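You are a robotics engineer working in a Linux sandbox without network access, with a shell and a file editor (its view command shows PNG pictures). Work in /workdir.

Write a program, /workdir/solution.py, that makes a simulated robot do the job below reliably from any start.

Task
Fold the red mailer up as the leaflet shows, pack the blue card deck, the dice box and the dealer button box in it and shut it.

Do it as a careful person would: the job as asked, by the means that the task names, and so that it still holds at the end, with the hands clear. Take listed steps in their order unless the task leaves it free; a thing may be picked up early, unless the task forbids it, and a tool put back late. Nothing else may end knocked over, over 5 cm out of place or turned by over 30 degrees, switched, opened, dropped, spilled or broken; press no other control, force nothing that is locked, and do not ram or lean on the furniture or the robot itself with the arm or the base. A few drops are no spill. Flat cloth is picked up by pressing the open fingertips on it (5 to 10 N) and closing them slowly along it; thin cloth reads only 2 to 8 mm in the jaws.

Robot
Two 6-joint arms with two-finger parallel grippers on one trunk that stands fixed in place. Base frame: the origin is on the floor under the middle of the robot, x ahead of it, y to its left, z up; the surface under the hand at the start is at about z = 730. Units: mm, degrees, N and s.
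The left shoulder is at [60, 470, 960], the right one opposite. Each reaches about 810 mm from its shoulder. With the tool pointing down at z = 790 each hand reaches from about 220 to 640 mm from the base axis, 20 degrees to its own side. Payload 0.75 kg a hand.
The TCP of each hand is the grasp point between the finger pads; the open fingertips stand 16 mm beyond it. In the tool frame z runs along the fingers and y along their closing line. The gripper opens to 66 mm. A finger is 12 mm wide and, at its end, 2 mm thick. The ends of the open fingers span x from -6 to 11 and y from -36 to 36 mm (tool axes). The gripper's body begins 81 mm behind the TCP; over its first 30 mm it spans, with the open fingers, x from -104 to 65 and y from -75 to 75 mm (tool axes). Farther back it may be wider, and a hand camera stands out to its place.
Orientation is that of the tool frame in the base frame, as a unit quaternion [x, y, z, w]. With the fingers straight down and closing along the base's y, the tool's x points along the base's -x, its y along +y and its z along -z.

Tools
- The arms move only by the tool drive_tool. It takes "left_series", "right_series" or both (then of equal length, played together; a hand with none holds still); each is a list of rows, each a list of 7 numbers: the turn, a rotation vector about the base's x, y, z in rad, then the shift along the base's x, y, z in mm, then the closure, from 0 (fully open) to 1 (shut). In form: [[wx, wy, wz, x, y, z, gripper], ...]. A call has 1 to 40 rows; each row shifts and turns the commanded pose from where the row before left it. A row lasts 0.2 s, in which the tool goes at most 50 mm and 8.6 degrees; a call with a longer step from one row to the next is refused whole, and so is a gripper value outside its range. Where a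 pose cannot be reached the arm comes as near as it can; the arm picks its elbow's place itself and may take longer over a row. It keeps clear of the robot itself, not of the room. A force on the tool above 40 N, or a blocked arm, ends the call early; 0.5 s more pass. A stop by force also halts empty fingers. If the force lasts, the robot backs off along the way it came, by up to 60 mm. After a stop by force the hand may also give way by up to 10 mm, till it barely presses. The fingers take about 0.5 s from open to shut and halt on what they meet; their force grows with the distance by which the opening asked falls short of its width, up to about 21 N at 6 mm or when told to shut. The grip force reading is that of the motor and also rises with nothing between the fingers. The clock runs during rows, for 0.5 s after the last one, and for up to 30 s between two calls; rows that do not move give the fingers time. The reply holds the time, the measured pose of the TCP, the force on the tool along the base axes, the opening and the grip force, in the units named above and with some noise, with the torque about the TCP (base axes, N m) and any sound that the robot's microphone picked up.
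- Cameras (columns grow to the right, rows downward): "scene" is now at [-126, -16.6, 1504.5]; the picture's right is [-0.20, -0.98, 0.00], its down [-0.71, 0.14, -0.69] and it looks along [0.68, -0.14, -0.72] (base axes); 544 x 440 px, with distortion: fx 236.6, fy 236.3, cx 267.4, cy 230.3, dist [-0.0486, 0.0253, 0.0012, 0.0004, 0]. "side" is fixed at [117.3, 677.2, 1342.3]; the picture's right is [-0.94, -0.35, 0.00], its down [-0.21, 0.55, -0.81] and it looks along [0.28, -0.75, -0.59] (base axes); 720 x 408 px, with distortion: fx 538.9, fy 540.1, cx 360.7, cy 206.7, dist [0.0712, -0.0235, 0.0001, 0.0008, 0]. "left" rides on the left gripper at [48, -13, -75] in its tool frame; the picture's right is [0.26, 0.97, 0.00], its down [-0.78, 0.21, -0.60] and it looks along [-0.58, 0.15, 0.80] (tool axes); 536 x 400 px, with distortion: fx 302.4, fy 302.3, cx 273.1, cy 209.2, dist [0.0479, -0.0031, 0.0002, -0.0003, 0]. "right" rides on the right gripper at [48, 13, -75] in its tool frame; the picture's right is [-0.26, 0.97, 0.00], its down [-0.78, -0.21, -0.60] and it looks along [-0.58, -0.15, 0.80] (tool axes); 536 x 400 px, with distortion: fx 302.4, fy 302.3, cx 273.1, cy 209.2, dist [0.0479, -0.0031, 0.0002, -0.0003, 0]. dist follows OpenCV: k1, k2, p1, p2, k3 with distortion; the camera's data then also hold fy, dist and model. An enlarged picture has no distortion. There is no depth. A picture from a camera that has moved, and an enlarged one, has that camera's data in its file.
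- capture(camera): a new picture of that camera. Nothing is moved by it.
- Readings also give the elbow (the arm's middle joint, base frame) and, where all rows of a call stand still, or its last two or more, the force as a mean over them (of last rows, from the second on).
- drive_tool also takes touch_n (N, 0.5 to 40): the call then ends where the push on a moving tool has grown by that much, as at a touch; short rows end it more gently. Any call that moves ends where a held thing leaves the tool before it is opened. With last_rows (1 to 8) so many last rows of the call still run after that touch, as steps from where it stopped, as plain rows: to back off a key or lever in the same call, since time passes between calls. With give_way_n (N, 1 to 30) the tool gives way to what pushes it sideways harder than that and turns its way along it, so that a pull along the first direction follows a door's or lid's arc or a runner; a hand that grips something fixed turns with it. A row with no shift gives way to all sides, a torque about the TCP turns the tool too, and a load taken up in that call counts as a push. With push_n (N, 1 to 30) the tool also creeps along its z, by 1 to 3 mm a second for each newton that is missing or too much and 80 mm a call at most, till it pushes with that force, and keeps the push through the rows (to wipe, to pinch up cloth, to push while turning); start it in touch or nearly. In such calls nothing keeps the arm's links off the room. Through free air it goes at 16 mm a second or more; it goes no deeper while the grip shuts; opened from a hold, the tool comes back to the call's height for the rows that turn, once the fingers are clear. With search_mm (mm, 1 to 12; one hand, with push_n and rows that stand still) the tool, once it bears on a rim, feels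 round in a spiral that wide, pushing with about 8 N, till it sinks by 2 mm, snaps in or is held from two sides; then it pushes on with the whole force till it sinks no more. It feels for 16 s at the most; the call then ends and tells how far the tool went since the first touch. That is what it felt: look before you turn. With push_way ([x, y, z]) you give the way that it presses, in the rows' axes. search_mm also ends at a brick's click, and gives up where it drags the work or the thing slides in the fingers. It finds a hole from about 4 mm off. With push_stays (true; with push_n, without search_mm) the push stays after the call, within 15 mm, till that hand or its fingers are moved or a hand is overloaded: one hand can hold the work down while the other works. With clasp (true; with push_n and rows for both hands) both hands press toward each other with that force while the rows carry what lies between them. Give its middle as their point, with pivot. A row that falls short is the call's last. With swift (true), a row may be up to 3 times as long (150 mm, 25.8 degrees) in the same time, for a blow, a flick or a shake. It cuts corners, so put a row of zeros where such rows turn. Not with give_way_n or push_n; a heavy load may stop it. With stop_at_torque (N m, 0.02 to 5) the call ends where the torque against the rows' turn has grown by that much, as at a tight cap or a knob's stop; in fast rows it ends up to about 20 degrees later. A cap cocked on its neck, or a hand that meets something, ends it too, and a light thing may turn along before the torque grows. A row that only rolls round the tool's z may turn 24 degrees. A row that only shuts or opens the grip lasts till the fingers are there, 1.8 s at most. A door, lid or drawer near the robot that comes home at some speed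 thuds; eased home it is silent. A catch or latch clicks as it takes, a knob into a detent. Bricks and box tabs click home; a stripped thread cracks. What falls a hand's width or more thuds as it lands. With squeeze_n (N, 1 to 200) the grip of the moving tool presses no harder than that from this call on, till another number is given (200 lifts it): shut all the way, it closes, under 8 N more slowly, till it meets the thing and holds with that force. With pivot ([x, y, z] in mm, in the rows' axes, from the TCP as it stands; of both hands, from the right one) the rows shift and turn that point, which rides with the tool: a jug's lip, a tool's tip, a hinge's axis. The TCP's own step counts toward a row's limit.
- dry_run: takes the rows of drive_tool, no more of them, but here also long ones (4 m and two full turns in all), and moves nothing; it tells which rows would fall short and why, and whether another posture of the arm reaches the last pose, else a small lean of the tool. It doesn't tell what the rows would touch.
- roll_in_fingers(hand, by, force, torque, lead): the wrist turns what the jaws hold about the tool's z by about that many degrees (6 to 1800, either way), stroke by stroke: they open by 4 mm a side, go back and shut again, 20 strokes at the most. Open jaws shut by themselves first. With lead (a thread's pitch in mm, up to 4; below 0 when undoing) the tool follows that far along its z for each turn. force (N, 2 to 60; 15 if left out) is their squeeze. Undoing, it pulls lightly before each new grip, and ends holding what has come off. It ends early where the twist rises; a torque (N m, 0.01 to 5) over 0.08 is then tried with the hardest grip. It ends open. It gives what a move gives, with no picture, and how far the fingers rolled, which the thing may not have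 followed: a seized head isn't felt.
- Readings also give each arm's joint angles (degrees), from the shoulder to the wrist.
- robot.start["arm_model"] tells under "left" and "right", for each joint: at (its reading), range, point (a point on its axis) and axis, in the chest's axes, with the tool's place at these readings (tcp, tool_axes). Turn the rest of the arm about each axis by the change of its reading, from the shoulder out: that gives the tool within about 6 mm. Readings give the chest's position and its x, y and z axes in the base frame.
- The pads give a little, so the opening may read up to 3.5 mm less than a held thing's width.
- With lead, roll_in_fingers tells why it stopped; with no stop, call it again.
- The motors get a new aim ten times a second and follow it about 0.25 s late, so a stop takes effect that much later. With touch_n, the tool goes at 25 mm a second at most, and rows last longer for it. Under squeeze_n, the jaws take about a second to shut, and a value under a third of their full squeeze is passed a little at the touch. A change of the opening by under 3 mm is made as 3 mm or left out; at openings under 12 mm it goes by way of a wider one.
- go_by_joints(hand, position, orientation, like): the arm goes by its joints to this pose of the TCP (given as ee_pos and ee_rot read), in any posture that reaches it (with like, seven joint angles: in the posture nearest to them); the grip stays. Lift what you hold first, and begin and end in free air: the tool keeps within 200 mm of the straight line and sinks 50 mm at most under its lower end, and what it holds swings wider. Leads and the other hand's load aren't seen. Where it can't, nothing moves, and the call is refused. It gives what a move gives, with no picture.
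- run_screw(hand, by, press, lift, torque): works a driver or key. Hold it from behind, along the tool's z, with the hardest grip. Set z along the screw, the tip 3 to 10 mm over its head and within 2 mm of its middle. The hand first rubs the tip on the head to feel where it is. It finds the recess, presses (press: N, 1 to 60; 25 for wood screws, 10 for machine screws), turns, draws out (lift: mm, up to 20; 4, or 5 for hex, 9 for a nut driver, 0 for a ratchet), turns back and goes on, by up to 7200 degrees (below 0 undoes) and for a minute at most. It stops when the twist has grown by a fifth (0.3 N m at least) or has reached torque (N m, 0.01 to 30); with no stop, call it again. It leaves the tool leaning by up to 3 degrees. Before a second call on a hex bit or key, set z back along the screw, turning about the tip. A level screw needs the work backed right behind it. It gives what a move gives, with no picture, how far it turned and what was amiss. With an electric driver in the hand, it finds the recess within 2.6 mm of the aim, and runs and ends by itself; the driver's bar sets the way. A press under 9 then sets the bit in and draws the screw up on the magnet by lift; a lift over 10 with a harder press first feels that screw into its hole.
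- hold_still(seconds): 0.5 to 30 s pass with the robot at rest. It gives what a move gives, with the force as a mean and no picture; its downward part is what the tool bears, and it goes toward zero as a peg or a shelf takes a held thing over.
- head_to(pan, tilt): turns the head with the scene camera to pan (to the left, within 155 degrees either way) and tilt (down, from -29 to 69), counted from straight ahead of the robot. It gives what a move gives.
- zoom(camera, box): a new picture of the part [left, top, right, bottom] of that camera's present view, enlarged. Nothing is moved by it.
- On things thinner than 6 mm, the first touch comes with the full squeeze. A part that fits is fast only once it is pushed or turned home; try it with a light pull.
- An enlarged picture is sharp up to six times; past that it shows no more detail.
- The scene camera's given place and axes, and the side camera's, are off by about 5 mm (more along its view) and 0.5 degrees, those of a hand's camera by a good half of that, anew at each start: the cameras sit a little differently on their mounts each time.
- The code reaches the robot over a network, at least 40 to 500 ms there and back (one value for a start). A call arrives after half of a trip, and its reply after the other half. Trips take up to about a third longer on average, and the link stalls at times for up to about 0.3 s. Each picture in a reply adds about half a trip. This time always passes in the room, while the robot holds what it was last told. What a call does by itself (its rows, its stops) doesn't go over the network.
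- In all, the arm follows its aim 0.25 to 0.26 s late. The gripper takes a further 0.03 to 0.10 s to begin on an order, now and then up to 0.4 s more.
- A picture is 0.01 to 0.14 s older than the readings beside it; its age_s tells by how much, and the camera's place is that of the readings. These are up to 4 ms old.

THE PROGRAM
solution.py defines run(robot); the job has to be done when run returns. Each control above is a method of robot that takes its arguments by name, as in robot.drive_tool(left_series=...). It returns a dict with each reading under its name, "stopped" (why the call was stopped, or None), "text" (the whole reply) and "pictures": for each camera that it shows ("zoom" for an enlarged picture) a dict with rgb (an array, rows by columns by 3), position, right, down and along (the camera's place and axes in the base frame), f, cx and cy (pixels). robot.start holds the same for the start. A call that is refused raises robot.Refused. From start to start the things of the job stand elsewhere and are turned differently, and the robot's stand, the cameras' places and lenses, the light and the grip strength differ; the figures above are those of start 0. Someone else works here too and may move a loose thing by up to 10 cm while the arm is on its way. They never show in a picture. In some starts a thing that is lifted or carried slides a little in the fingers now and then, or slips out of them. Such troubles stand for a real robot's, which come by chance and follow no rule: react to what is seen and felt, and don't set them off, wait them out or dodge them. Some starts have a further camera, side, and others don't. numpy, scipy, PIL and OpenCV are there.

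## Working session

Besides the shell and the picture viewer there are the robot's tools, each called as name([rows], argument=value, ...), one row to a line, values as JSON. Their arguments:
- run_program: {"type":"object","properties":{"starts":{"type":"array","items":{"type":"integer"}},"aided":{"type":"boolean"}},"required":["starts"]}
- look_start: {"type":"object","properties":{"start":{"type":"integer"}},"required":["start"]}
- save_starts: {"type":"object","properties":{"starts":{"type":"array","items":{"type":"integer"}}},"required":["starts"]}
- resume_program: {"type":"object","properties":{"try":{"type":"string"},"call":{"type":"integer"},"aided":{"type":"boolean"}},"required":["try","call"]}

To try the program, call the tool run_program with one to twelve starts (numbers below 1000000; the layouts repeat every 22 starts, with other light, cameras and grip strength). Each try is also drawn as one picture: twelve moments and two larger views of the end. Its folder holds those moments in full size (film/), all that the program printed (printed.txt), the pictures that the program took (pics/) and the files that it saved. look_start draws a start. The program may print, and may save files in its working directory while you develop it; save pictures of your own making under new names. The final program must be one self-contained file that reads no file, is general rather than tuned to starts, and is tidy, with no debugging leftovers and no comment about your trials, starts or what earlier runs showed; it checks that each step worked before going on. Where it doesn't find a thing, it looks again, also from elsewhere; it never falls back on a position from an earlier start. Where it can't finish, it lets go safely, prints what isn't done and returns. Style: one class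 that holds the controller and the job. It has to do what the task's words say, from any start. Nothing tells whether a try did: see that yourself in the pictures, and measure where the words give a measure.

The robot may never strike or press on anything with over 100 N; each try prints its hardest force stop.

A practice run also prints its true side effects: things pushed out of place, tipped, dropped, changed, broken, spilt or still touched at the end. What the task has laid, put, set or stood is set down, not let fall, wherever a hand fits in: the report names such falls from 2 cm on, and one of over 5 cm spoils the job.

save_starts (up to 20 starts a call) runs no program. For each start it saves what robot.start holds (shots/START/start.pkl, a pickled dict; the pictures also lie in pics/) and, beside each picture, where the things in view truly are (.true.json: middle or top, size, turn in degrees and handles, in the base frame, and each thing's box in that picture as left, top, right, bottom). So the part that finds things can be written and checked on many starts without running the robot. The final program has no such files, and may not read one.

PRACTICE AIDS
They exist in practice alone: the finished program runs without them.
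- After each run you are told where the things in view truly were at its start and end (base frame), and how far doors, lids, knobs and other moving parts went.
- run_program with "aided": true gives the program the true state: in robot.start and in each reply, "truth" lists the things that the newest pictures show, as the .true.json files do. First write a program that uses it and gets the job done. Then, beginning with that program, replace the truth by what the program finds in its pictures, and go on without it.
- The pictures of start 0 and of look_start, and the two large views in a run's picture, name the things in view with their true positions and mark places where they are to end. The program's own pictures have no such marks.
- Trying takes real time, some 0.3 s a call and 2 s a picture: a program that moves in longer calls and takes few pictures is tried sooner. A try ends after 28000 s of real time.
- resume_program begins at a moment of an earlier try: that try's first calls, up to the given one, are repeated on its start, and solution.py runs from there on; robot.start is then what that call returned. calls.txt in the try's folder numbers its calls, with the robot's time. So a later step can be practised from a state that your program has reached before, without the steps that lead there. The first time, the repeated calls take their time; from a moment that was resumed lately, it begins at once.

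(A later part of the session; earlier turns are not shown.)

```bash
cd /workdir && cat src/f_walls.py
```

```text
    # ---- Rolling the side walls in

    def side_finger(self, hand, v, w, tilt, grip=0, outer=False, force=0, back=0):
        """The waypoint for the inner or the outer fingertip at this hand's side wall; the tool leans out by `tilt`."""
        s = SIDE[hand]
        roll = rot_x(-s * np.radians(tilt))
        return self.at((-11, s * v, w), roll @ lean(back, 0), roll[:, 1], grip, s if outer else -s, force)

    def side_angles(self, hand, outer, knee):
        top = np.interp(knee, [0, 35, 70, 120, 150, 180], [0, 10, 35, 70, 95, 90])
        return {hand + ' outer': outer, hand + ' top': top, hand + ' inner': knee - top}

    def on_flap(self, hand, outer, knee, out):
        """v and w of the point under the inner wall that lies `out` from its crease."""
        s = SIDE[hand]
        _, v, w = self.spot(hand + ' inner', (0, s * (173 + out), -2.5), self.side_angles(hand, outer, knee))
        return s * v, w

    def nudge_front(self):
        """Pushes the front wall upright, so that its ears lie low enough for the side wall to roll over them."""
        def finger(u, w):
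            return self.at((u, -50, w), lean(8, 90), (0, 1, 0))

        self.move({'right': [finger(-125, 115), finger(-118, 45), finger(-90, 45)]})
        self.move({'right': [finger(-62, 45)]}, speed=6, rest=1)
        self.move({'right': [finger(-85, 55), finger(-85, 115)]})
        self.expect({'front': 85})

    def raise_side(self, hand):
        """Scoops a side flap up to the upright, which creases it to stand at about half of that."""
        s, panel = SIDE[hand], hand + ' inner'
        self.crease_flap(hand, panel, (0, s * 240), {hand + ' top': 17, panel: 31})
        _, edge, low = self.spot(panel, (0, s * 240, -CARD / 2)) * [1, s, 0.5]

        def scoop(v, w, tilt):
            return self.side_finger(hand, v, w, tilt, outer=True)

        self.move({hand: [scoop(edge + 20, low + 75, 30), scoop(edge + 19, low + 32, 50)]})
        self.goto({hand: [scoop(edge + 14, low + 1, 52)]}, 2)
        self.move({hand: [scoop(edge - 20, low, 52)]}, speed=6)
        arc = ((5, 18), (20, 25), (40, 25), (60, 25), (80, 28), (90, 35), (70, 25), (45, 18))
        self.move({hand: [scoop(*self.on_flap(hand, *bend, 45), 58) for bend in arc]}, speed=14)
        self.move({hand: [scoop(225, 85, 60), scoop(260, 80, 62)]}, speed=20)
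        self.expect(self.side_angles(hand, 45, 15))

    def hold_lid(self):
        """The left hand pinches lid and wing, stands the back wall upright and presses the mailer down."""
        def lid(back, bend, v, grip, force=0):
            return self.on('lid', {'back': back, 'lid': bend}, (182, v, 0), (0, -1, 0), (0, 0, -1), grip, force=force)

        back, bend = self.angle('back'), self.angle('lid')
        self.goto({'left': [lid(back, bend, 230, 0), lid(back, bend, 175, 0)]}, 4, spin=8)
        self.move({'left': [lid(back, bend, 72, 0)]}, speed=15)
        self.move({'left': [lid(back, bend, 72, 1)]}, rest=3)
        self.exits['left'] = [lid(91, -9, 72, 1)] + [lid(91, -9, 72, 0.3)] * 3 + [lid(91, -9, 200, 0.3)]
        self.move({'left': [lid(*np.add((back, bend), np.subtract((95, -11), (back, bend)) * t), 72, 1)
                            for t in (0.35, 0.7, 1)] + [lid(95, -11, 72, 1, 18)]}, speed=8, rest=1)
        self.expect({'back': 90, 'lid': -10})

    def hold_right_wall(self):
        wall = partial(self.wall_finger, 'right', tilt=0)
        if not self.hover({'right': [wall(80, 110, 0.55)]}):
            raise InterruptedError
        self.move({'right': [wall(80, 22, 0.55)]}, speed=12)
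        self.exits['right'] = [wall(95, 22, 1)] + [wall(80, 22, 0.55)] * 3 + [wall(80, 100, 0.55)]
        self.move({'right': [wall(95, 22, 1)] * 4 + [wall(95, 21, 1, 16)]}, rest=1)

    def bend_knee(self, hand):
        """The inner finger rolls the inner wall down into the box while the outer finger backs the outer wall.

        A second push, close to the crease, bends the wall's top as well."""
        def roll(knee, out, tilt, firm=False):
            v, w = self.on_flap(hand, 90, knee, out)
            grip = max(0, 1 - (100.5 - v) / np.cos(np.radians(tilt)) / OPENING)
            force = np.array([0, -2 * SIDE[hand], -130 / (out + 5) * np.sin(np.radians(knee))]) * firm
            return self.side_finger(hand, v, w, tilt, grip, force=force, back=np.interp(tilt, [10, 30, 54], [16, 5, 0]))

        def push(outer, knee, out, grip):
            return self.side_finger(hand, *self.on_flap(hand, outer, knee, out), 61, grip)

        self.exits[hand] = [self.side_finger(hand, 80, 130, 10, 0.3, back=10)]
        self.move({hand: [self.side_finger(hand, 250, w, 62, 0.35) for w in (115, 60)]}, speed=20)
        self.move({hand: [push(*key) for key in ((32, 12, 28, 0.35), (42, 15, 30, 0.35), (55, 20, 29, 0.2),
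                                                 (72, 25, 27, 0), (90, 30, 25, 0))]}, speed=12)
        self.move({hand: [roll(*key) for key in ((45, 27, 54), (60, 29, 47), (75, 32, 38), (90, 35, 28), (105, 39, 21),
                                                 (118, 42, 16))]}, speed=4)
        self.move({hand: [roll(103, 40, 22), roll(92, 29, 29), roll(92, 18, 32)]}, speed=4, spin=3)
        self.move({hand: [roll(*key, firm=True) for key in ((107, 19, 29), (121, 21, 22), (135, 24, 13), (150, 27, 3))]},
                  speed=3, spin=3)
        if self.miss(hand)[2] > 15:
            raise InterruptedError

    def wall_finger(self, hand, v, w, grip, force=0, tilt=-2):
        return self.side_finger(hand, v, w, tilt, grip, force=force, back=16)

    def double_side(self, hand):
        """Pinches the rolled wall shut round its ears."""
        inner = partial(self.wall_finger, hand)
        self.move({hand: [inner(74, 44, 0.6, tilt=0), inner(62, 30, 0.4), inner(60, 10, 0.38)]}, speed=6, rest=1)
        self.exits[hand] = [inner(78, 24, 0.55)] * 3 + [inner(78, 95, 0.55)]
        for _ in range(3):
            self.move({hand: [inner(94, 11, 1)]}, rest=4)
            if self.width(hand) < 11:
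                break
            self.move({hand: [inner(78, 10, 0.62)]}, rest=1)

    def latch_side(self, hand):
        """Strokes the doubled wall down till its tabs click into the floor, and presses it home."""
        inner = partial(self.wall_finger, hand)
        self.exits[hand] = [inner(78, 24, 0.55)] * 3 + [inner(78, 95, 0.55)]
        for squeeze in (12, 15, 17):
            if self.clicks:
                break
            self.move({hand: [inner(85, 12, 0.7), inner(85, 36, 0.7)]}, speed=6, rest=1, squeeze_n=200)
            self.move({hand: [inner(94, 36, 1)]}, rest=5, squeeze_n=16)
            with suppress(InterruptedError):
                self.move({hand: [inner(94, w, 1, 1.7 * squeeze) for w in (33, 22)]}, speed=1.5, squeeze_n=squeeze)
        self.move({hand: [inner(94, 24, 1), inner(83, 24, 0.65)]}, rest=1, squeeze_n=200)
        self.move({hand: [inner(83, 88, 0.65, tilt=0)]}, speed=12)
        self.exits[hand] = [inner(92.5, 95, 1, tilt=0)]
        self.goto({hand: [inner(92.5, 88, 1, tilt=0)]}, 1.5)
        for force in (22, 26, 28):
            press = [inner(92.5, w, 1, f, tilt=0) for w, f in ((80, 0), (73, 0), (72, force))]
            self.move({hand: press}, speed=4, rest=2)
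            if self.clicks > 1:
                break
        self.expect({hand + ' outer': 90, hand + ' top': 87, hand + ' inner': 93, 'front': 90,
                     hand + ' front ear': 90, hand + ' back ear': 90})

    def roll_side(self, hand):
        """Rolls a side wall over its two ears and locks it in the floor."""
        self.look({hand + ' outer': (0, 95), hand + ' inner': (0, 110)})
        doubled = self.angle(hand + ' outer') > 80
        if doubled and (self.clicks > 1 or self.attempt > 4):
            self.expect({hand + ' outer': 90, hand + ' top': 90, hand + ' inner': 90, 'front': 89, 'back': 90,
                         hand + ' front ear': 90, hand + ' back ear': 90}, 0.05)
            self.clicks = 0
            return True
        if not self.is_at(SQUARE):
            self.carry_box(SQUARE)
            return False
        if hand == 'left':
            self.hold_right_wall()
        elif self.angle('right outer') < 25 or self.angle('front') < 83:
            self.pin_floor('left')
            self.nudge_front()
        if self.angle(hand + ' outer') < 25:
            self.raise_side(hand)
        if hand == 'right':
            if 'left' in self.exits:
                self.release('left')
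            self.look({'back': (45, 95)})
            self.hold_lid()
        self.look({hand + ' outer': (0, 95)})
        if doubled:
            self.goto({hand: [self.wall_finger(hand, 85, w, 0.7) for w in (130, 90)]})
            self.latch_side(hand)
        elif self.angle(hand + ' outer') >= 25:
            self.clicks = 0
            self.bend_knee(hand)
            self.double_side(hand)
            self.latch_side(hand)
        self.release(hand)
        self.release(OTHER[hand])
        return False

    # ---- Packing

    def seen_in_box(self, name):
        """How far a thing in the mailer lies from its berth: along u, along v and in degrees; None if it isn't seen there."""
        top = BERTHS[name][2] + THINGS[name][2]
        place = match_thing(self.mailer_view(), name, self.point((0, 0, top)), 65)
        if place is not None:
            u, v, _ = self.local(np.r_[place[:2], 0])
            if abs(u) < 50 and abs(v) < 80:
                return np.array([u - BERTHS[name][0], v - BERTHS[name][1], wrap(place[2] - self.state[2], symmetry(name))])

    def berth_pose(self, u, v, w, grip=1, force=0):
        return self.at((u, v, w), lean(self.slant, 0), (0, 1, 0), grip, force=force)

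    def lay_in(self, name, hand, ahead):
        """From over its berth, sets down a held thing that is gripped `ahead` of its middle."""
        (u, v, rest), wide = np.add(BERTHS[name], (ahead, 0, 0)), max(0, 1 - (THINGS[name][1] + 10) / OPENING)
        self.exits[hand] = [self.berth_pose(u, v, rest + 4, grip) for grip in (1, wide, wide, wide)]
        self.exits[hand] += [self.berth_pose(*place, wide) for place in
                             ((u - 2, v, rest + 35), (-6, v, 105), (-20, SIDE[hand] * 200, 130))]
        self.carry(name, hand, [self.berth_pose(u, v, rest + 25)], 1.5, 10)
        self.move({hand: [self.berth_pose(u, v, rest + 4), self.berth_pose(u, v, rest + 3, 1, 3)]}, speed=5, rest=1)

    def bring_in(self, name):
        """Picks a thing up, lifts it over the side wall, and looks how it sits in the fingers before setting it down."""
        hand = 'left' if self.find_thing(name)[1] > 0 else 'right'
        s, v = SIDE[hand], BERTHS[name][1]
        if self.pick(name, hand):
            self.exits[hand] = [self.berth_pose(-8, s * 195, *step) for step in ((95, 1), (4, 1), (4, 0), (4, 0), (4, 0), (60, 0))]
            p, R = self.aim[hand]
            self.carry(name, hand, [(p + 12 * UP, R, 1, 0), self.berth_pose(40, s * 250, 32), self.berth_pose(-8, s * 195, 32)])
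            self.look()
            self.carry(name, hand, [self.berth_pose(-10, s * 190, 95)])
            self.carry(name, hand, [self.berth_pose(-4, v, 95)], 2)
            tip = self.point(self.tip(hand))
            seen = match_thing(self.capture(hand), name, tip + UP * (THINGS[name][2] - 4), 20)
            ahead = 0 if seen is None else np.clip(self.tip(hand)[0] - self.local(np.r_[seen[:2], 0])[0], -8, 10)
            self.carry(name, hand, [self.berth_pose(ahead - 4, v, 95)], 3)
            self.lay_in(name, hand, ahead)
        self.release(hand)

    def shift_in_box(self, name, off):
        """Takes up a thing that lies off its berth and sets it down anew."""
        hand, (u, v, rest) = 'left' if BERTHS[name][1] > 0 else 'right', np.add(BERTHS[name], (*off[:2], 0))
        place, wide = np.r_[self.point((0, v, 0))[:2], self.state[2] + off[2]], max(0, 1 - (THINGS[name][1] + 12) / OPENING)
        self.goto({hand: [self.berth_pose(-20, SIDE[hand] * 200, 130, wide), self.berth_pose(-6, v, 105, wide)]})
        self.exits[hand] = [self.berth_pose(-6, v, 105, wide)]
        if self.grasp(name, hand, place, rest, wide):
            self.lay_in(name, hand, np.clip(-u, -8, 10))
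        else:
            self.exits[hand].append(self.berth_pose(-6, v, 105, wide))
        self.release(hand)

    def pack(self, name):
        """Sets a thing down in the mailer, clear of where the wings and the tuck flap go."""
        self.look()
        self.slant, off = 21, self.seen_in_box(name)
        if off is not None:
            reach = np.abs(rot_z(np.radians(off[2]))[:2, :2]) @ THINGS[name][:2] / 2
            if reach[0] - off[0] < 51 and abs(off[1]) < 12 or self.attempt > 5:
                return True
        if not self.is_at(SQUARE):
            self.carry_box(SQUARE)
        elif off is None:
            self.bring_in(name)
        else:
            self.shift_in_box(name, off)
        return False

    # ---- Shutting the lid

    def hold_front(self, hand):
        """Pinches the front wall and presses the mailer down."""
        s = SIDE[hand]

        def wall(w, grip, force=0, u=-59, v=0):
            return self.at((u, v, w), lean(22, -90 * s), (-s, 0, 0), grip, force=force)

        if not self.hover({hand: [wall(115, 0.55, u=-70, v=200 * s), wall(105, 0.55)]}):
            raise InterruptedError
        self.move({hand: [wall(42, 0.55)]}, speed=12)
        self.exits[hand] = [wall(42, 1)] + [wall(42, 0.55)] * 3 + [wall(100, 0.55), wall(115, 0.55, u=-70, v=200 * s)]
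        self.move({hand: [wall(42, 1)] * 4 + [wall(41, 1, 20)]}, rest=1)

    def fold_tuck(self):
        """The right hand pinches the tuck flap from the side and rolls it far over."""
        start, bend = self.angle('tuck'), self.angle('lid')

        def tuck(angle, v, grip):
            return self.on('tuck', {'lid': bend, 'tuck': angle}, (281.5, -v, 0), (0, 1, 0), (0, 0, -1), grip)

        self.goto({'right': [tuck(start, 200, 0.2), tuck(start, 110, 0.2)]}, 4, spin=8)
        self.move({'right': [tuck(start, 61, 0.2)]}, speed=15)
        self.move({'right': [tuck(start, 61, 1)]}, rest=3)
        self.exits['right'] = [tuck(66, 61, 0.5)] * 3 + [tuck(66, 200, 0.5)]
        self.move({'right': [tuck(angle, 61, 1) for angle in (*np.linspace(start, 120, 7), *[120] * 12, 100, 80, 66)]}, speed=8)
        self.release('right')
        self.expect({'tuck': 64})

    def fold_wing(self, hand):
        """Pushes a wing round with one finger and pinches it flat on the lid."""
        s, bend = SIDE[hand], self.angle('lid')

        def finger(v, off, grip=0, along=55, front=True, give=0):
            return self.on('lid', {'lid': bend + give}, (127 + along, s * v, off), (0, -s, 0), (0, 0, -s), grip, -s * front)

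        path = []
        for angle in (0, 20, 40, 60, 80, 100, 120, 140, 155):
            v, off, _ = rot_z(np.radians(angle)) @ (np.interp(angle, [0, 90, 155], [43, 38, 30]), -2.5, 0)
            path.append(finger(87 + v, off, along=np.interp(angle, [0, 40, 100], [41, 43, 55]),
                               give=np.interp(angle, [0, 20, 40, 70, 100, 150], [0, 12, 16, 11, 3, -6])))
        self.goto({hand: [finger(210, -22, along=50), finger(130, -20, along=41)]}, 4, spin=8)
        self.move({hand: path}, speed=8)
        self.exits[hand] = [finger(63, 2, front=False)] * 4 + [finger(200, 2, front=False)]
        self.move({hand: [finger(63, 2, 1)]}, rest=4)
        self.release(hand)
        self.expect({hand + ' wing': 93})

    def fold_flaps(self):
        """Folds the tuck flap and both wings of the lid in."""
        self.look({'lid': (-30, 20), 'tuck': (0, 90), 'left wing': (0, 110), 'right wing': (0, 110)})
        tuck, right, left = self.angle('tuck') < 48, self.angle('right wing') < 80, self.angle('left wing') < 80
        if not (tuck or right or left):
            return True
        if not self.is_at(SQUARE):
            self.carry_box(SQUARE)
        elif tuck or right:
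            self.hold_front('left')
            if tuck:
                self.fold_tuck()
                self.look({'lid': (-30, 20)})
            if right:
                self.fold_wing('right')
            self.release('left')
        else:
            self.hold_front('right')
            self.fold_wing('left')
            self.release('right')
        return False

    def look_at_lid(self):
        """Looks at the lid from the side as well, since from the head a half open lid looks shut."""
        self.move({'right': [self.at((55, -250, 205), (0.34, 0.93, -0.25), (0.76, -0.37, -0.54), 0)]}, speed=30, spin=8, rest=2)
        self.look({'lid': (-30, 95), 'tuck': (30, 100)}, ['right'])
        self.retire('right')

    def lid_grip(self, angle, grip=None, v=61, load=False, brace=0):
        """The waypoint for the right hand round lid and wing; with `load` it bears the crease and keeps the box down.

        At first it holds them loosely, since a wing that is pressed flat for long stays bent too far."""
        grip = (1 if self.attempt else 0.8) if grip is None else grip
        force = (-brace, 0, -load * 3.8 / np.sin(np.radians(max(angle, 20))))
        return self.on('lid', {'lid': angle}, (201, -v, 2 if grip == 1 else 5), (-0.36, 1, 0), (0, 0, -1), grip, force=force)

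    def back_left_wall(self):
        """The left hand stands against the left wall, so that a push from the right does not slide the mailer."""
        def wall(v, w):
            return self.at((5, v, w), lean(40, -90), (-1, 0, 0), 0)

        self.goto({'left': [wall(170, 110), wall(112, 52)]})
        self.move({'left': [wall(103, 52)]}, speed=5)

    def lower_lid(self):
        """The right hand rolls the lid to where the tuck flap can still swing over the front wall."""
        start = self.angle('lid')
        wide = 0 if start < 35 else 0.35
        if start < 5:
            self.hold_front('left')
        else:
            self.back_left_wall()
        self.goto({'right': [self.lid_grip(start, wide, v) for v in (240, 130)]}, spin=8)
        self.move({'right': [self.lid_grip(start, wide)]}, speed=8)
        self.exits['right'] = [self.lid_grip(start, wide)] * 3 + [self.lid_grip(start, wide, 200)]
        self.move({'right': [self.lid_grip(start)] * 3})
        self.release('left')
        self.exits['right'] = [self.lid_grip(48, 0.6)] * 3 + [self.lid_grip(48, 0.6, 200)]
        roll = [self.lid_grip(angle, 1, load=True) for angle in (*np.linspace(start, 48, 9), 48)]
        self.move({'right': [self.lid_grip(start, 1), *roll, self.lid_grip(48, load=True)]}, spin=8, rest=1)
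        self.expect({'right wing': 160, 'lid': 47}, 3)
        self.follow()

    def tuck_in(self):
        """The left hand bends the tuck flap in and keeps it there till it has passed behind the front wall.

        It pushes in line with the right hand's hold, or the mailer would turn."""
        def tuck(lid, angle, out=46, off=0, force=0):
            R, p = fold(self.angles({'lid': lid, 'tuck': angle}))['tuck']
            return self.at(R @ (241.5 + out, -59, -2.5 - off) + p, lean(44, -30), (0, 1, 0), force=R[:, 2] * force)

        start, keys = self.angle('tuck'), ((52, 121, 45), (60, 120, 43), (66, 118, 41))
        self.goto({'left': [self.at((-135, 30, 145), lean(35, 0), (0, 1, 0)), tuck(48, start, off=22)]}, 2.5)
        self.move({'right': [self.lid_grip(48, load=True, brace=brace) for brace in [0] * 7 + [1, 1, 1, 2, 2]],
                   'left': [tuck(48, angle, force=angle / 24) for angle in np.linspace(start, 121, 6)]},
                  speed=6, rest=1)
        self.move({'right': [self.lid_grip(angle, load=True, brace=3) for angle, *_ in keys],
                   'left': [tuck(*key, force=5) for key in keys]}, speed=3, rest=1)
        self.exits['right'] = [self.lid_grip(66, 0.72)] * 2 + [self.lid_grip(66, 0.72, 170)]
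        self.move({'right': [self.lid_grip(66, load=True)], 'left': [tuck(66, 112, 30, 25), tuck(66, 112, -30, 30)]},
                  speed=10)
        self.expect({'lid': 66, 'tuck': 105})
        self.follow()
        self.expect({'right wing': 97})

    def press_lid(self):
        """The left hand takes the lid over, with its tuck flap behind the front wall, and presses it home."""
        def top(angle, off=0, force=0):
            return self.at(self.spot('lid', (217, 0, -2.5 - off), {'lid': angle}), lean(8, -60), (0, 1, 0), force=force)

        start = min(self.angle('lid'), 87)
        self.move({'left': [top(start, 25)]}, speed=15)
        self.move({'left': [top(start, 0, 2)]}, speed=5)
        if 'right' in self.exits:
            self.release('right')
        self.exits['left'] = [top(90), top(90, 60)]
        keys = ((74, 4), (81, 5), (87, 5), (90, 8), (90, 15))
        self.move({'left': [top(angle, 0, force) for angle, force in keys if angle > start]}, speed=4, rest=2)
        self.release('left')
        self.expect({'lid': 85, 'tuck': 85})

    def shut_lid(self):
        """Rolls the lid down and tucks its flap in; after a new look, presses it home once more."""
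        self.look_at_lid()
        if self.angle('lid') > 56:
            self.press_lid()
            self.look_at_lid()
            return self.angle('lid') > 86
        if self.is_at(SQUARE) or self.angle('lid') > 5:
            self.lower_lid()
            self.tuck_in()
            self.press_lid()
        else:
            self.carry_box(SQUARE)
        return False
```

```bash
cd /workdir && cat src/b_motion.py src/c_see.py
```

```text
class Packer:
    """Drives the two arms, keeps track of the mailer and does the job."""

    def __init__(self, robot):
        self.robot = robot
        self.now = robot.start
        self.errors = {'left': np.zeros(21), 'right': np.zeros(21), 'scene': np.zeros(6)}
        self.press = {h: np.zeros(3) for h in SIDE}
        self.grip = {h: 1 - self.width(h) / OPENING for h in SIDE}
        self.command, self.aim, self.wish, self.way = {}, {}, {}, {}
        for h in SIDE:
            self.resync(h)
        self.scene = self.leaflet = None
        self.state = np.zeros(3 + len(CREASES))
        self.slack = np.full(len(CREASES), 0.3)
        self.things = {}
        self.clicks = 0
        self.exits = {}
        self.slant = 0
        self.attempt = 0

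    # ---- Moving the arms

    def joints(self, hand):
        return np.radians(np.delete(self.now[hand + '_joint angles'], 2))

    def width(self, hand):
        return self.now[hand + '_gripper_width']

    def pose(self, hand):
        return bent(hand, self.joints(hand), self.errors[hand])

    def resync(self, hand):
        """Takes up the arm's command anew from its readings; unless it rests on the work, the arm has sagged."""
        q = self.joints(hand)
        self.command[hand] = forward(hand, q + (self.press[hand][2] > -12) * SAG * weight_torque(hand, q))
        self.aim[hand], self.wish[hand], self.way[hand] = self.pose(hand), q, np.zeros(6)
        self.press[hand] = np.zeros(3)

    def steps(self, hand, path, speed, spin):
        """Cuts a path of waypoints into steps of one row each."""
        (p, R), g, f = self.aim[hand], self.grip[hand], self.press[hand]
        out = []
        for p1, R1, g1, f1 in path:
            g1 = g if g1 is None else g1
            f1 = -f1 * UP if np.isscalar(f1) else np.asarray(f1, float)
            q, q1 = inverse(hand, p, R), inverse(hand, p1, R1)
            w = turn_of(R1 @ R.T)
            by_joints = np.degrees(np.linalg.norm(w)) > 35 or abs(q1[5] - q[5]) > np.pi
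            swing = np.degrees(max(np.linalg.norm(w), by_joints * abs(q1[5] - q[5]) * 1.2))
            n = int(np.ceil(max(np.linalg.norm(p1 - p) / speed, swing / spin, np.linalg.norm(f1 - f) / 5, 1)))
            for k in np.arange(1, n + 1) / n:
                Rk = forward(hand, q + (q1 - q) * k)[1] if by_joints else turn(w * k) @ R
                out.append((p + (p1 - p) * k, Rk, g1, f + (f1 - f) * k))
            p, R, g, f = p1, R1, g1, f1
        return out

    def rows(self, hand, steps):
        """Rows that bring the true tool to the steps, making up for the joints' errors, sag, friction and give."""
        rows, errors = [], self.errors[hand]
        for p, R, g, f in steps:
            q = inverse(hand, p - errors[12:15], R)
            load = weight_torque(hand, q)
            _, _, at, axes = chain(hand, q)
            push = np.cross(axes, p + R[:, 2] * TIP - at) @ f / 1000
            q = q - errors[:6] + errors[6:12] * load
            self.way[hand] = np.clip(self.way[hand] + (q - self.wish[hand]) / np.radians(0.1), -1, 1)
            goal_p, goal_R = forward(hand, q + SAG * load + PLAY * self.way[hand] + GIVE * push)
            last_p, last_R = self.command[hand]
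            w, d = turn_of(goal_R @ last_R.T), goal_p - last_p
            w, d = w / max(1, np.linalg.norm(w) / 0.149), d / max(1, np.linalg.norm(d) / 49.5)
            rows.append([float(x) for x in (*w, *d, np.clip(g, 0, 1))])
            self.command[hand] = last_p + d, turn(w) @ last_R
            self.wish[hand], self.aim[hand], self.grip[hand], self.press[hand] = q, (p, R), g, f
        return rows

    def move(self, paths, speed=25, spin=6, rest=0, **options):
        """Plays a path for each hand in `paths`. A stop by force or a refusal raises InterruptedError."""
        steps = {h: self.steps(h, path, speed, spin) for h, path in paths.items()}
        n = max(len(s) for s in steps.values()) + rest
        for i in range(0, n, 40):
            series = {h + '_series': self.rows(h, (s + s[-1:] * n)[i:min(n, i + 40)]) for h, s in steps.items()}
            try:
                self.now = self.robot.drive_tool(**series, **options)
            except self.robot.Refused as reason:
                for h in steps:
                    self.resync(h)
                raise InterruptedError from reason
            text, stopped = self.now['text'], self.now['stopped']
            self.clicks += text.count('click')
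            ahead = {h: steps.get(h, [])[i:] or [(*self.aim[h], None, self.press[h])] for h in SIDE}
            for h in SIDE:
                if stopped or h in steps and 'out of reach' in text:
                    self.resync(h)
            if stopped and 'held thing' in text:
                return self.move({h: self.remaining(h, ahead[h]) for h in SIDE}, speed, spin, rest, **options)
            if stopped:
                raise InterruptedError

    def remaining(self, hand, steps):
        """The steps from the one nearest to the tool on."""
        return steps[np.argmin([np.linalg.norm(step[0] - self.aim[hand][0]) for step in steps]):]

    def learn(self, hand):
        """Folds what the joints missed in free air into the command."""
        miss = np.clip(self.joints(hand) - self.wish[hand], -0.02, 0.02)
        self.command[hand] = forward(hand, inverse(hand, *self.command[hand]) + miss * np.abs(self.way[hand]))
        self.wish[hand] = self.wish[hand] + miss

    def miss(self, hand):
        return self.pose(hand)[0] - self.aim[hand][0]

    def goto(self, paths, tolerance=3.0, tries=2, **options):
        """A move through free air that is corrected till it ends within the tolerance."""
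        for _ in range(tries + 1):
            self.move(paths, **options)
            for h in paths:
                self.learn(h)
            paths = {h: [(*self.aim[h], None, 0)] for h in paths if np.linalg.norm(self.miss(h)) > tolerance}
            options = {'rest': 1}
            if not paths:
                break

    def point(self, uvw):
        """A point given in the mailer's axes, in the base frame."""
        return rot_z(np.radians(self.state[2])) @ np.asarray(uvw, float) + [*self.state[:2], TABLE]

    def local(self, point):
        return (point - self.point((0, 0, 0))) @ rot_z(np.radians(self.state[2]))

    def at(self, uvw, fingers, closing, grip=1, finger=0, force=0):
        """The waypoint with a fingertip at uvw: that on the tool's side `finger` (1 or -1), or their middle (0).

        All is in the mailer's axes; a force that is a plain number presses down."""
        M = rot_z(np.radians(self.state[2]))
        R = M @ frame(fingers, closing)
        force = force if np.isscalar(force) else M @ np.asarray(force, float)
        return self.point(uvw) - R @ [0, finger * OPENING / 2 * (1 - grip), TIP], R, grip, force

    def on(self, panel, angles, point, fingers, closing, grip=1, finger=0, force=0):
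        """Like `at`, but with place and directions in the axes of a panel, folded with these angles."""
        R, p = fold(self.angles(angles))[panel]
        return self.at(R @ point + p, R @ fingers, R @ closing, grip, finger, force)

    def tip(self, hand, finger=0):
        """Where that fingertip truly is, in the mailer's axes."""
        p, R = self.pose(hand)
        return self.local(p + R @ [0, finger * self.width(hand) / 2, TIP])

    def retire(self, *hands, out=400, ahead=300):
        """Takes the hands up and aside, out of the head camera's way."""
        paths = {}
        for h in hands:
            p, R = self.aim[h]
            aside = np.array([ahead, SIDE[h] * out, 930.0])
            paths[h] = [(np.array([*p[:2], max(p[2], 880)]), R, None, 0), (aside, frame(-UP, (0, 1, 0)), None, 0)]
        self.move(paths, speed=35, spin=8)
        for h in hands:
            if np.linalg.norm(self.miss(h)) > 13:
                self.resync(h)

    def release(self, *hands):
        """Takes the hands off the work, by the way out noted for them or else backward, and retires them."""
        for h in hands:
            p, R = self.aim[h]
            self.move({h: self.exits.pop(h, None) or [(p - 50 * R[:, 2], R, None, 0)]}, speed=14, squeeze_n=200)
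        self.retire(*hands)

    # ---- Seeing

    def robot_pieces(self):
        """Convex clouds of points that hold both arms and the plate that they stand on."""
        pieces = [np.array(PLATE_EDGE)]
        for h in SIDE:
            p, R = self.pose(h)
            pieces += [part @ R.T + p for part in hand_parts(h, self.width(h))]
            shoulder, _, elbow, wrist = chain(h, self.joints(h))[2][:4]
            for a, b in ((shoulder, elbow), (elbow, wrist)):
                pieces.append(np.vstack([block((-38, 38), (-38, 38), (-38, 38)) + c for c in np.linspace(a, b, 4)]))
        return pieces

    def view(self, camera, picture):
        """A picture without distortion, with its camera's true place, its map of red card and its clear pixels."""
        rgb, f, centre = picture['rgb'].astype('f4'), picture['f'], np.array([picture['cx'], picture['cy']])
        clear = np.ones(rgb.shape[:2], 'f4')
        if 'dist' in picture:
            lens, ideal = (np.array([[f, 0, centre[0]], [0, fy, centre[1]], [0, 0, 1]]) for fy in (picture['fy'], f))
            rgb, clear = (cv2.undistort(image, lens, np.asarray(picture['dist']), None, ideal) for image in (rgb, clear))
        given = picture['position'], np.array([picture[k] for k in ('right', 'down', 'along')])
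        q = self.joints(camera) if camera in SIDE else None
        view = dict(camera=camera, rgb=rgb, f=f, centre=centre, given=given, joints=q,
                    spread=np.repeat([1.5, 0.006] if camera in SIDE else [0.05, 0.0001], 3))
        view['place'], view['axes'] = true_camera(view, self.errors[camera])
        for piece in self.robot_pieces():
            ahead = piece[(piece - view['place']) @ view['axes'][2] > 12]
            if len(ahead) > 2:
                cv2.fillConvexPoly(clear, cv2.convexHull(np.round(project(view, ahead)).astype('i4')), 0)
        view['clear'] = cv2.erode(clear, np.ones((7, 7), 'u1'))
        if camera == 'scene' and self.leaflet:
            view['clear'] *= redraw(self.leaflet['card'], self.leaflet, view, clear.shape[::-1]) < 0.2
        redness = (rgb[..., 0] - rgb[..., 1]) / (rgb[..., 0] + rgb[..., 1] + 8)
        shown = redness[view['clear'] > 0.5]
        red, plain = np.median(np.r_[shown[shown > 0.34], 0.5]), np.median(np.r_[shown[shown < 0.12], 0.0])
        view['card'] = np.clip((redness - plain) / (red - plain) * 1.4 - 0.2, 0, 1).astype('f4')
        return view

    def capture(self, camera):
        return self.view(camera, self.robot.capture(camera=camera)['pictures'][camera])

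    def enlarge(self, points, margin=30):
        """The head camera's enlarged view of the given points."""
        whole, seen = self.scene['size'], project(self.scene, points)
        part = max((np.ptp(seen, axis=0) + margin * self.scene['f'] / 450) / whole)
        half = whole / 2 * min(part, 1)
        middle = np.clip((seen.min(0) + seen.max(0)) / 2, half, whole - half)
        box = [float(x) for x in (*middle - half, *middle + half)]
        return self.view('scene', self.robot.zoom(camera='scene', box=box)['pictures']['zoom'])

    def mailer_view(self, margin=30):
        turns, shifts = placed_panels(self.state)
        corners = np.vstack([np.array(p[3]) @ R[:, :2].T + s for p, R, s in zip(PANELS.values(), turns, shifts)])
        corners = np.vstack([corners, *(self.point((0, 0, 0)) + [0, 200 * s, 0] for s in SIDE.values())])
        return self.enlarge(np.maximum(corners, [220, -2000, 0]), margin)

    def table_view(self):
        return self.enlarge(block((220, 620), (-430, 430), (TABLE, TABLE)))

    def angle(self, crease):
        return self.state[3 + CREASES.index(crease)]

    def angles(self, changes=()):
        return {**dict(zip(CREASES, self.state[3:])), **dict(changes)}

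    def spot(self, panel, point, changes=()):
        R, p = fold(self.angles(changes))[panel]
        return R @ point + p

    def expect(self, angles, slack=8):
        """Notes the angles at which creases should now stand, and how surely, for the next look to start from."""
        for crease, angle in angles.items():
            self.state[3 + CREASES.index(crease)] = angle
            self.slack[CREASES.index(crease)] = slack

    def settle(self, views, state, ranges):
        """Fits the mailer near `state`, trying each crease in `ranges` at all of its angles there."""
        expected, spread = state, np.r_[15, 15, 6, self.slack]
        state = fit_mailer(views, state, np.r_[spread[:3], np.minimum(self.slack, 1.5)], [(4, 32), (2, 12)])[0]
        for _ in range(2):
            for crease, (low, high) in ranges.items():
                k = 3 + CREASES.index(crease)
                trials = np.tile(state, (int((high - low) / 5) + 2, 1))
                trials[1:, k] = np.linspace(low, high, len(trials) - 1)
                state = min(trials, key=lambda trial: mismatch(views, trial) + 1.5 * abs(trial[k] - expected[k]))
            state, _, _, good, share = fit_mailer(views, state, spread, [(3, 18), (2, 10), (1, 6), (1, 4)])
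        return state, share * (good > 50)

    def look(self, ranges=None, hands=()):
        """Brings the mailer's state up to date; where it isn't found as expected, it is searched for."""
        ranges = ranges or {}
        for attempt in range(3):
            views = [self.mailer_view(30 + 60 * attempt)] + [self.capture(h) for h in (SIDE if attempt else hands)]
            state, share = self.settle(views, self.state, ranges)
            if share < 0.68:
                headings = self.state[2] + np.arange(-48, 49, 6)
                other = self.settle(views, search_mailer(self.table_view(), self.state, headings), ranges)
                state, share = max((state, share), other, key=lambda fit: fit[1])
            if share > 0.55:
                self.state = state
                return
        raise RuntimeError('the mailer is not seen as it should be')

    def follow(self):
        """Brings only the mailer's place up to date, for when the hands hide too much to tell its creases."""
        self.state[:3] = self.settle([self.mailer_view()], self.state, {})[0][:3]

    def hover(self, paths_of, tolerance=6):
        """Brings hands over the mailer and looks again; tells if it still lies where it did."""
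        before = self.state[:3].copy()
        self.goto(paths_of, tolerance, speed=30, spin=8)
        self.look()
        return np.abs(self.state[:3] - before).max() < 8

    def find_blank(self):
        """Finds the flat blank anywhere on the table; gives the head camera's view of it."""
        for _ in range(3):
            self.state = search_mailer(self.table_view(), self.state, range(-180, 180, 6))
            view = self.mailer_view(50)
            view['spread'] = CAMERA_SPREAD['scene']
            self.state, _, _, good, share = fit_mailer([view], self.state, np.r_[30, 30, 10, self.slack], FIRST_PASSES)
            if good > 100 and share > 0.6:
                return view
        raise RuntimeError('the flat mailer is not found')

    def sighting(self, view):
        """Where a camera truly is by its view of the flat blank, and how firmly that is known; None if unclear."""
        place, axes = true_camera(view, self.errors[view['camera']])
        view = dict(view, place=place, axes=axes, spread=np.repeat([20, 0.07], 3))
        for nudge in np.vstack([np.zeros(3), axes * 0.09, axes * -0.09]):
            start = shifted(view, np.r_[0, 0, 0, nudge])
            _, error, cover, good, share = fit_mailer([start], self.state, np.full(len(self.state), 1e-3), FIRST_PASSES)
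            if good > 60 and share > 0.75:
                found = shifted(start, error[0])
                scatter = np.diag(np.repeat([0.5, 0.002], 3) ** 2) * (view['camera'] in SIDE)
                return view, found['place'], found['axes'], np.linalg.inv(np.linalg.cholesky(cover[-6:, -6:] + scatter))

    def solve_errors(self, views):
        """Sets the errors of arms and cameras, and the blank's pose, that best explain the views; tells if they do."""
        sightings = [s for s in map(self.sighting, views) if s]
        spread = np.r_[np.tile(np.r_[ARM_SPREAD, CAMERA_SPREAD['hand']], 2), CAMERA_SPREAD['scene'], 15, 15, 2]
        middle = np.array([*self.state[:2], 0])

        def split(x):
            left, right, scene, blank = np.split(x * spread, [21, 42, 48])
            return {'left': left, 'right': right, 'scene': scene}, blank

        def misses(x):
            errors, blank = split(x)
            M, out = rot_z(np.radians(blank[2])), []
            for view, place, axes, firmness in sightings:
                p, A = true_camera(view, errors[view['camera']])
                out.append(firmness @ np.r_[p - M @ (place - middle) - middle - [*blank[:2], 0], turn_of(A.T @ axes @ M.T)])
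            return np.array(out)

        x, weights = np.zeros(len(spread)), np.ones((len(sightings), 1))
        for _ in range(3):
            x = least_squares(lambda x: np.r_[x, (misses(x) * weights).ravel()], x, method='lm', ftol=1e-3).x
            weights = 1 / np.sqrt(1 + (misses(x) ** 2).mean(1, keepdims=True) / 3)
        self.errors, blank = split(x)
        self.state[:3] += blank
        sound = [s[0]['camera'] for s, weight in zip(sightings, weights) if weight > 0.6]
        return 'scene' in sound and min(map(sound.count, SIDE)) >= 5

    def note_leaflet(self):
        """Notes where the head camera sees the leaflet's red drawings, so as not to take them for card later."""
        view = self.enlarge(block((640, 680), (-280, 280), (TABLE + 20, TABLE + 240)), 0)
        blank = cv2.dilate(draw_mailer(view, self.state, 1)[0], np.ones((9, 9), 'u1'))
        red = (view['card'] > 0.3) * (blank == 0) * view['clear']
        red[max(0, int(project(view, (605, 0, TABLE))[1])):] = 0
        self.leaflet = dict(view, rgb=None, card=cv2.dilate(red, np.ones((3, 3), 'u1')))

    def calibrate(self):
        """Each hand looks at the flat blank from several poses, which tells where hands and cameras truly are."""
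        self.robot.head_to(pan=0, tilt=58)
        self.retire(*SIDE)
        whole = self.capture('scene')
        self.scene = {key: whole[key] for key in ('place', 'axes', 'f', 'centre')}
        self.scene['size'] = np.array(whole['clear'].shape[::-1], float)
        for _ in range(4):
            views = [self.find_blank()]
            across = np.clip(self.point((70, 0, 0))[1], -60, 60)
            for hand, s in SIDE.items():
                mirror = np.array([1, s, 1])
                for place, fingers, closing in SURVEY:
                    goal = place * mirror + [0, across, 0], frame(fingers * mirror, closing * mirror * s), 0, 0
                    self.move({hand: [goal]}, speed=35, spin=8, rest=2)
                    views.append(self.capture(hand))
                self.retire(hand)
            before = self.state.copy()
            self.find_blank()
            if np.abs(self.state - before)[:3].max() < 2.5:
                self.solve_errors(views)
                sound = self.solve_errors(views)
                self.aim = {h: self.pose(h) for h in SIDE}
                if sound:
                    self.note_leaflet()
                    return True
        raise RuntimeError('the hands could not be calibrated on the flat mailer')

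    def find_thing(self, name):
        """Searches the table for a thing; gives its x, y and bearing."""
        top = TABLE + THINGS[name][2]
        sides = (1, -1) if self.things.get(name, (0, 1 if name == 'blue card deck' else -1))[1] > 0 else (-1, 1)
        for out, ahead in ((500, 230), (180, 250), (330, 480), (400, 300)):
            for s in sides:
                view = self.enlarge(block((200, 660), (-30 * s, 640 * s), (top, top)), 0)
                place = match_thing(view, name, np.array([400, 300 * s, top]), 340)
                if place is not None:
                    self.things[name] = place
                    return place
            self.retire(*SIDE, out=out, ahead=ahead)
        raise RuntimeError(f'the {name} is not found')
```

```bash
cd /workdir && python lg.py 070_start59 225 275 F,B,LID,RO,RT,RI | cut -c1-220; cat lg.py
```

```text
225 raise_side box 359,4,0 F=88 B=57 RO=0 RT=-0 RI=16 | r -11,-234,65 m -0,2,-1 F 2,2,4 w66
226 raise_side F=88 B=57 RO=0 RT=-0 RI=16 | r -11,-229,36 m -0,2,-0 F -4,-0,5 w66
227 raise_side F=88 B=57 RO=0 RT=-0 RI=16 | r -10,-232,35 m 1,-0,-1 F 3,1,-1 w66
228 raise_side F=88 B=57 RO=0 RT=1 RI=18 | r -9,-200,36 m 2,-2,0 F -5,-4,4 w66
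229 raise_side F=88 B=57 RO=44 RT=2 RI=19 | r -10,-157,121 m 1,-1,-1 F 1,2,2 w66
230 raise_side F=88 B=57 LID=-13 RT=1 RI=18 | r -11,-245,108 m 0,-0,-1 F 1,1,3 w66
231 release F=88 B=58 LID=-13 RO=38 RT=1 RI=18 | l -2,37,110 m -1,2,-4 F 0,-2,-4 w0
232 retire F=88 B=58 LID=-13 RO=38 RT=1 RI=18 | l -57,399,181 m 1,2,-3 F 6,-3,-1 w0
234 hold_lid LID=-13 RO=38 RT=1 RI=18 | l 135,175,98 m 1,0,-0 F -7,2,5 w66
235 hold_lid B=58 LID=-13 RO=38 RT=1 RI=18 | l 134,73,99 m -0,1,1 F -8,4,6 w66
236 hold_lid B=58 LID=-10 RO=37 RT=1 RI=18 | l 136,72,99 m 1,0,1 F -6,4,6 w2
237 hold_lid B=92 LID=-9 RO=36 RT=1 RI=18 | l 62,73,124 m 3,1,0 F 1,1,15 w2
239 bend_knee B=92 LID=-9 RO=36 RT=1 RI=18 | r -10,-261,41 m 1,-1,-1 F -4,1,5 w43
240 bend_knee B=92 LID=-9 RO=86 RT=7 RI=27 | r -10,-106,69 m 0,-3,-1 F -5,-6,5 w66
241 bend_knee F=88 B=92 LID=-8 RO=90 RT=20 RI=94 | r -9,-76,51 m 2,1,3 F -4,-6,4 w48
242 bend_knee box 357,5,0 F=88 LID=-8 RO=89 RT=13 RI=75 | r -10,-87,69 m 1,1,1 F 6,6,-3 w30
243 bend_knee F=88 B=91 LID=-8 RO=90 RT=18 RI=125 | r -10,-86,50 m 1,2,3 F -4,-8,5 w24
244 double_side F=88 B=91 LID=-8 RO=90 RT=15 RI=133 | r -9,-80,14 m 2,1,3 F -2,-7,4 w39
245 double_side box 356,3,1 F=88 B=91 LID=-8 RO=90 RT=57 RI=123 | r -11,-96,10 m 0,-2,-0 F 4,10,-7 w8
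246 latch_side F=88 B=91 LID=-8 RO=90 RT=44 RI=124 | r -11,-95,36 m 0,-0,-0 F 3,7,-5 w20
247 latch_side F=88 B=91 LID=-8 RO=90 RT=51 RI=125 | r -10,-95,37 m 1,-1,1 F -6,-8,1 w10
248 latch_side F=88 B=91 LID=-8 RO=90 RT=60 RI=119 | r -9,-97,18 m 2,-3,-4 F 1,0,18 w9
249 latch_side F=88 B=91 LID=-8 RO=90 RT=47 RI=124 | r -11,-97,35 m -0,-2,-1 F 0,1,-7 w20
250 latch_side F=88 B=91 LID=-8 RO=90 RT=56 RI=123 | r -11,-96,36 m -0,-2,0 F -4,-5,2 w9
251 latch_side F=88 B=91 LID=-8 RO=90 RT=61 RI=119 | r -11,-97,17 m 0,-3,-5 F 0,-2,19 w9
252 latch_side F=88 B=91 LID=-8 RO=90 RT=47 RI=121 | r -12,-95,35 m -1,-0,-1 F -0,1,-6 w20
253 latch_side F=88 B=91 LID=-8 RO=90 RT=55 RI=123 | r -11,-96,37 m -0,-2,1 F -7,-10,1 w9
254 latch_side box 358,3,2 F=88 B=91 LID=-8 RO=90 RT=61 RI=119 | r -9,-97,21 m 2,-2,-1 F -2,-3,29 w8
255 latch_side F=88 B=91 LID=-8 RO=90 RT=51 RI=117 | r -8,-95,25 m 3,-0,0 F 4,8,-7 w24
256 latch_side B=91 LID=-8 RO=52 RT=34 RI=74 | r -9,-94,89 m 2,0,1 F 1,4,-4 w23
257 latch_side B=91 LID=-8 RO=52 RT=34 RI=74 | r -10,-94,88 m 1,-1,0 F -5,-8,1 w0
258 latch_side F=88 LID=-8 RO=52 RT=34 RI=74 | r -11,-92,88 m 0,1,-0 F -3,-7,1 w0
259 latch_side F=88 LID=-8 RO=49 RT=36 RI=84 | r -12,-94,70 m -1,-1,-2 F -0,0,22 w0
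260 latch_side F=88 LID=-8 RO=49 RT=36 RI=84 | r -11,-94,70 m -0,-1,-2 F -0,-0,26 w0
261 latch_side F=88 LID=-8 RO=48 RT=37 RI=84 | r -12,-93,70 m -1,-1,-2 F -3,-6,26 w0
262 release B=91 LID=-8 RO=48 RT=34 RI=74 | r -13,-93,95 m -2,-0,-0 F -1,1,-6 w0
263 retire F=88 B=91 LID=-8 | r -67,-402,184 m -0,-1,-0 F 6,2,-0 w0
264 release box 355,6,4 F=88 B=72 LID=-10 RT=34 | l 69,200,121 m 0,1,-3 F 6,-2,-8 w46
265 retire RO=48 RT=34 RI=74 | l -53,399,181 m 0,1,-3 F 7,-2,0 w46
268 hold_lid F=88 B=72 LID=-10 | l 108,177,112 m -0,2,-1 F -4,2,4 w66
269 hold_lid F=88 B=72 LID=-10 | l 107,70,113 m -1,-2,-0 F -6,4,5 w66
270 hold_lid F=88 B=71 LID=-11 | l 109,70,113 m 1,-2,-0 F -6,3,6 w2
271 hold_lid box 353,7,5 F=88 B=92 LID=-8 | l 62,73,123 m 3,1,-1 F 3,-0,12 w2
273 bend_knee B=92 LID=-8 RO=48 RT=34 RI=74 | r -9,-260,41 m 2,-0,0 F -4,-1,6 w43
274 bend_knee B=92 LID=-8 RO=64 RT=34 RI=74 | r -9,-104,70 m 2,-1,0 F -5,-4,4 w66
275 bend_knee F=86 B=92 LID=-8 RO=88 RT=35 RI=82 | r -9,-78,49 m 2,-1,1 F -4,-7,4 w49
"""lg.py RUN FIRST LAST [creases]"""
from off import *
a,b=int(sys.argv[2]),int(sys.argv[3]); want=sys.argv[4].split(',') if len(sys.argv)>4 else None
I=lambda v:','.join(f'{x:.0f}' for x in v); last=None; box=None
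for l in load(sys.argv[1]):
    if l[0]!='move': continue
    x=l[5]; last=x.copy() if last is None else last
    if a<=l[1]<=b:
        o=f'{l[1]} {l[2]}'
        if np.isfinite(x[0]) and (box is None or np.abs(x[:3]-box).max()>1.5): o+=f' box {I(x[:3])}'; box=x[:3]
        o+=' '+' '.join(f'{n}={v:.0f}' for n,v,w in zip(SHORT,x[3:],last[3:]) if np.isfinite(v) and ((n in want) if want else not abs(v-w)<2))
        for h,(tip,miss,F,w,q,moved) in l[7].items():
            if moved: o+=f' | {h[0]} {I(tip)} m {I(miss)} F {I(F@rot_z(np.radians(l[6][2])))} w{w:.0f}'
        if len(l)>8 and len(sys.argv)>5: o+=''.join(f' [{n[:4]} {I(p)} y{y:.0f} t{t}]' for n,(p,y,t) in l[8].items() if n.startswith(sys.argv[5]))
        print(o)
    last=np.where(np.isfinite(x),x,last)
```

```bash
cd /workdir && cat off.py | head -60; ls -d tries/* runs/* 2>/dev/null | tail -5; ls
```

```text
"""Offline tools: replay of logged views."""
import glob,pickle,sys,time
RESUME=LAST=None
exec(compile(''.join(open(f).read() for f in sorted(glob.glob('/workdir/src/?_*.py')))+open('/workdir/src/dev_tail.py').read(),'solution.py','exec'))
def load(run): return pickle.load(open(f'/workdir/runs/{run}/log.pkl','rb'))
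def job_at(l,errors=None):
    s=Packer.__new__(Packer); s.leaflet=None; s.__dict__.update(pickle.loads(l[4])); s.now=l[5]
    if errors is not None: s.errors=errors
    return s
def view_of(l,errors=None):
    s=job_at(l,errors); return s,s.view(l[2],dict(l[3],rgb=cv2.imdecode(l[3]['rgb'],1)[...,::-1]))
def views(run): return {l[1]:l for l in load(run) if l[0]=='view'}
def overlay(v,x=None,tag='',k=2):
    im=v['rgb'].clip(0,255).astype('u1')[...,::-1].copy(); im=cv2.resize(im,None,fx=k,fy=k,interpolation=cv2.INTER_CUBIC)
    c=cv2.resize((v['clear']>.5).astype('u1'),None,fx=k,fy=k,interpolation=cv2.INTER_NEAREST); cv2.drawContours(im,cv2.findContours(c,cv2.RETR_LIST,cv2.CHAIN_APPROX_NONE)[0],-1,(255,120,0),1)
    if x is not None:
        _,at,_,seen=draw_mailer(v,x); pc,tg,nm,_=match_edges(v,x,1,4); P=lambda p:tuple(np.round(np.clip(p,-9e3,9e3)*k+(k-1)/2).astype(int).tolist())
        for p in project(v,at[seen]): cv2.circle(im,P(p),1,(0,255,255),-1)
        for p in tg: cv2.circle(im,P(p),1,(0,255,0),-1)
    cv2.putText(im,str(tag),(8,28),0,1,(255,255,255),2)
    return im
def sheet(ims,cols=3,w=600):
    H=int(w*.82); out=np.zeros((H*((len(ims)+cols-1)//cols),w*cols,3),'u1')
    for i,im in enumerate(ims):
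        im=cv2.resize(im,(w,min(H,int(im.shape[0]*w/im.shape[1]))),interpolation=cv2.INTER_AREA); out[i//cols*H:][:im.shape[0],i%cols*w:][:,:w]=im
    cv2.imwrite('/tmp/a.png',out)
if __name__=='__main__':
    V=views(sys.argv[1]); ims=[]
    for c in sys.argv[2:]:
        l=V[int(c)]; s,v=view_of(l); nxt=[m for m in load(sys.argv[1]) if m[0]=='move' and m[1]>int(c)]
        ims.append(overlay(v,nxt[0][6] if nxt else s.state,c))
    sheet(ims,min(3,len(ims)),600 if len(ims)>2 else 800)
runs/070_start58
runs/070_start59
runs/070_start60
runs/070_start61
runs/070_start63
ba.py
core.py
dev.py
fin.py
kin.py
lg.py
mk.py
mock.py
mont.py
off.py
old
pics
rs.sh
runs
shots
solution.py
src
start0
sub.py
vis0.py
x
xp.py
```

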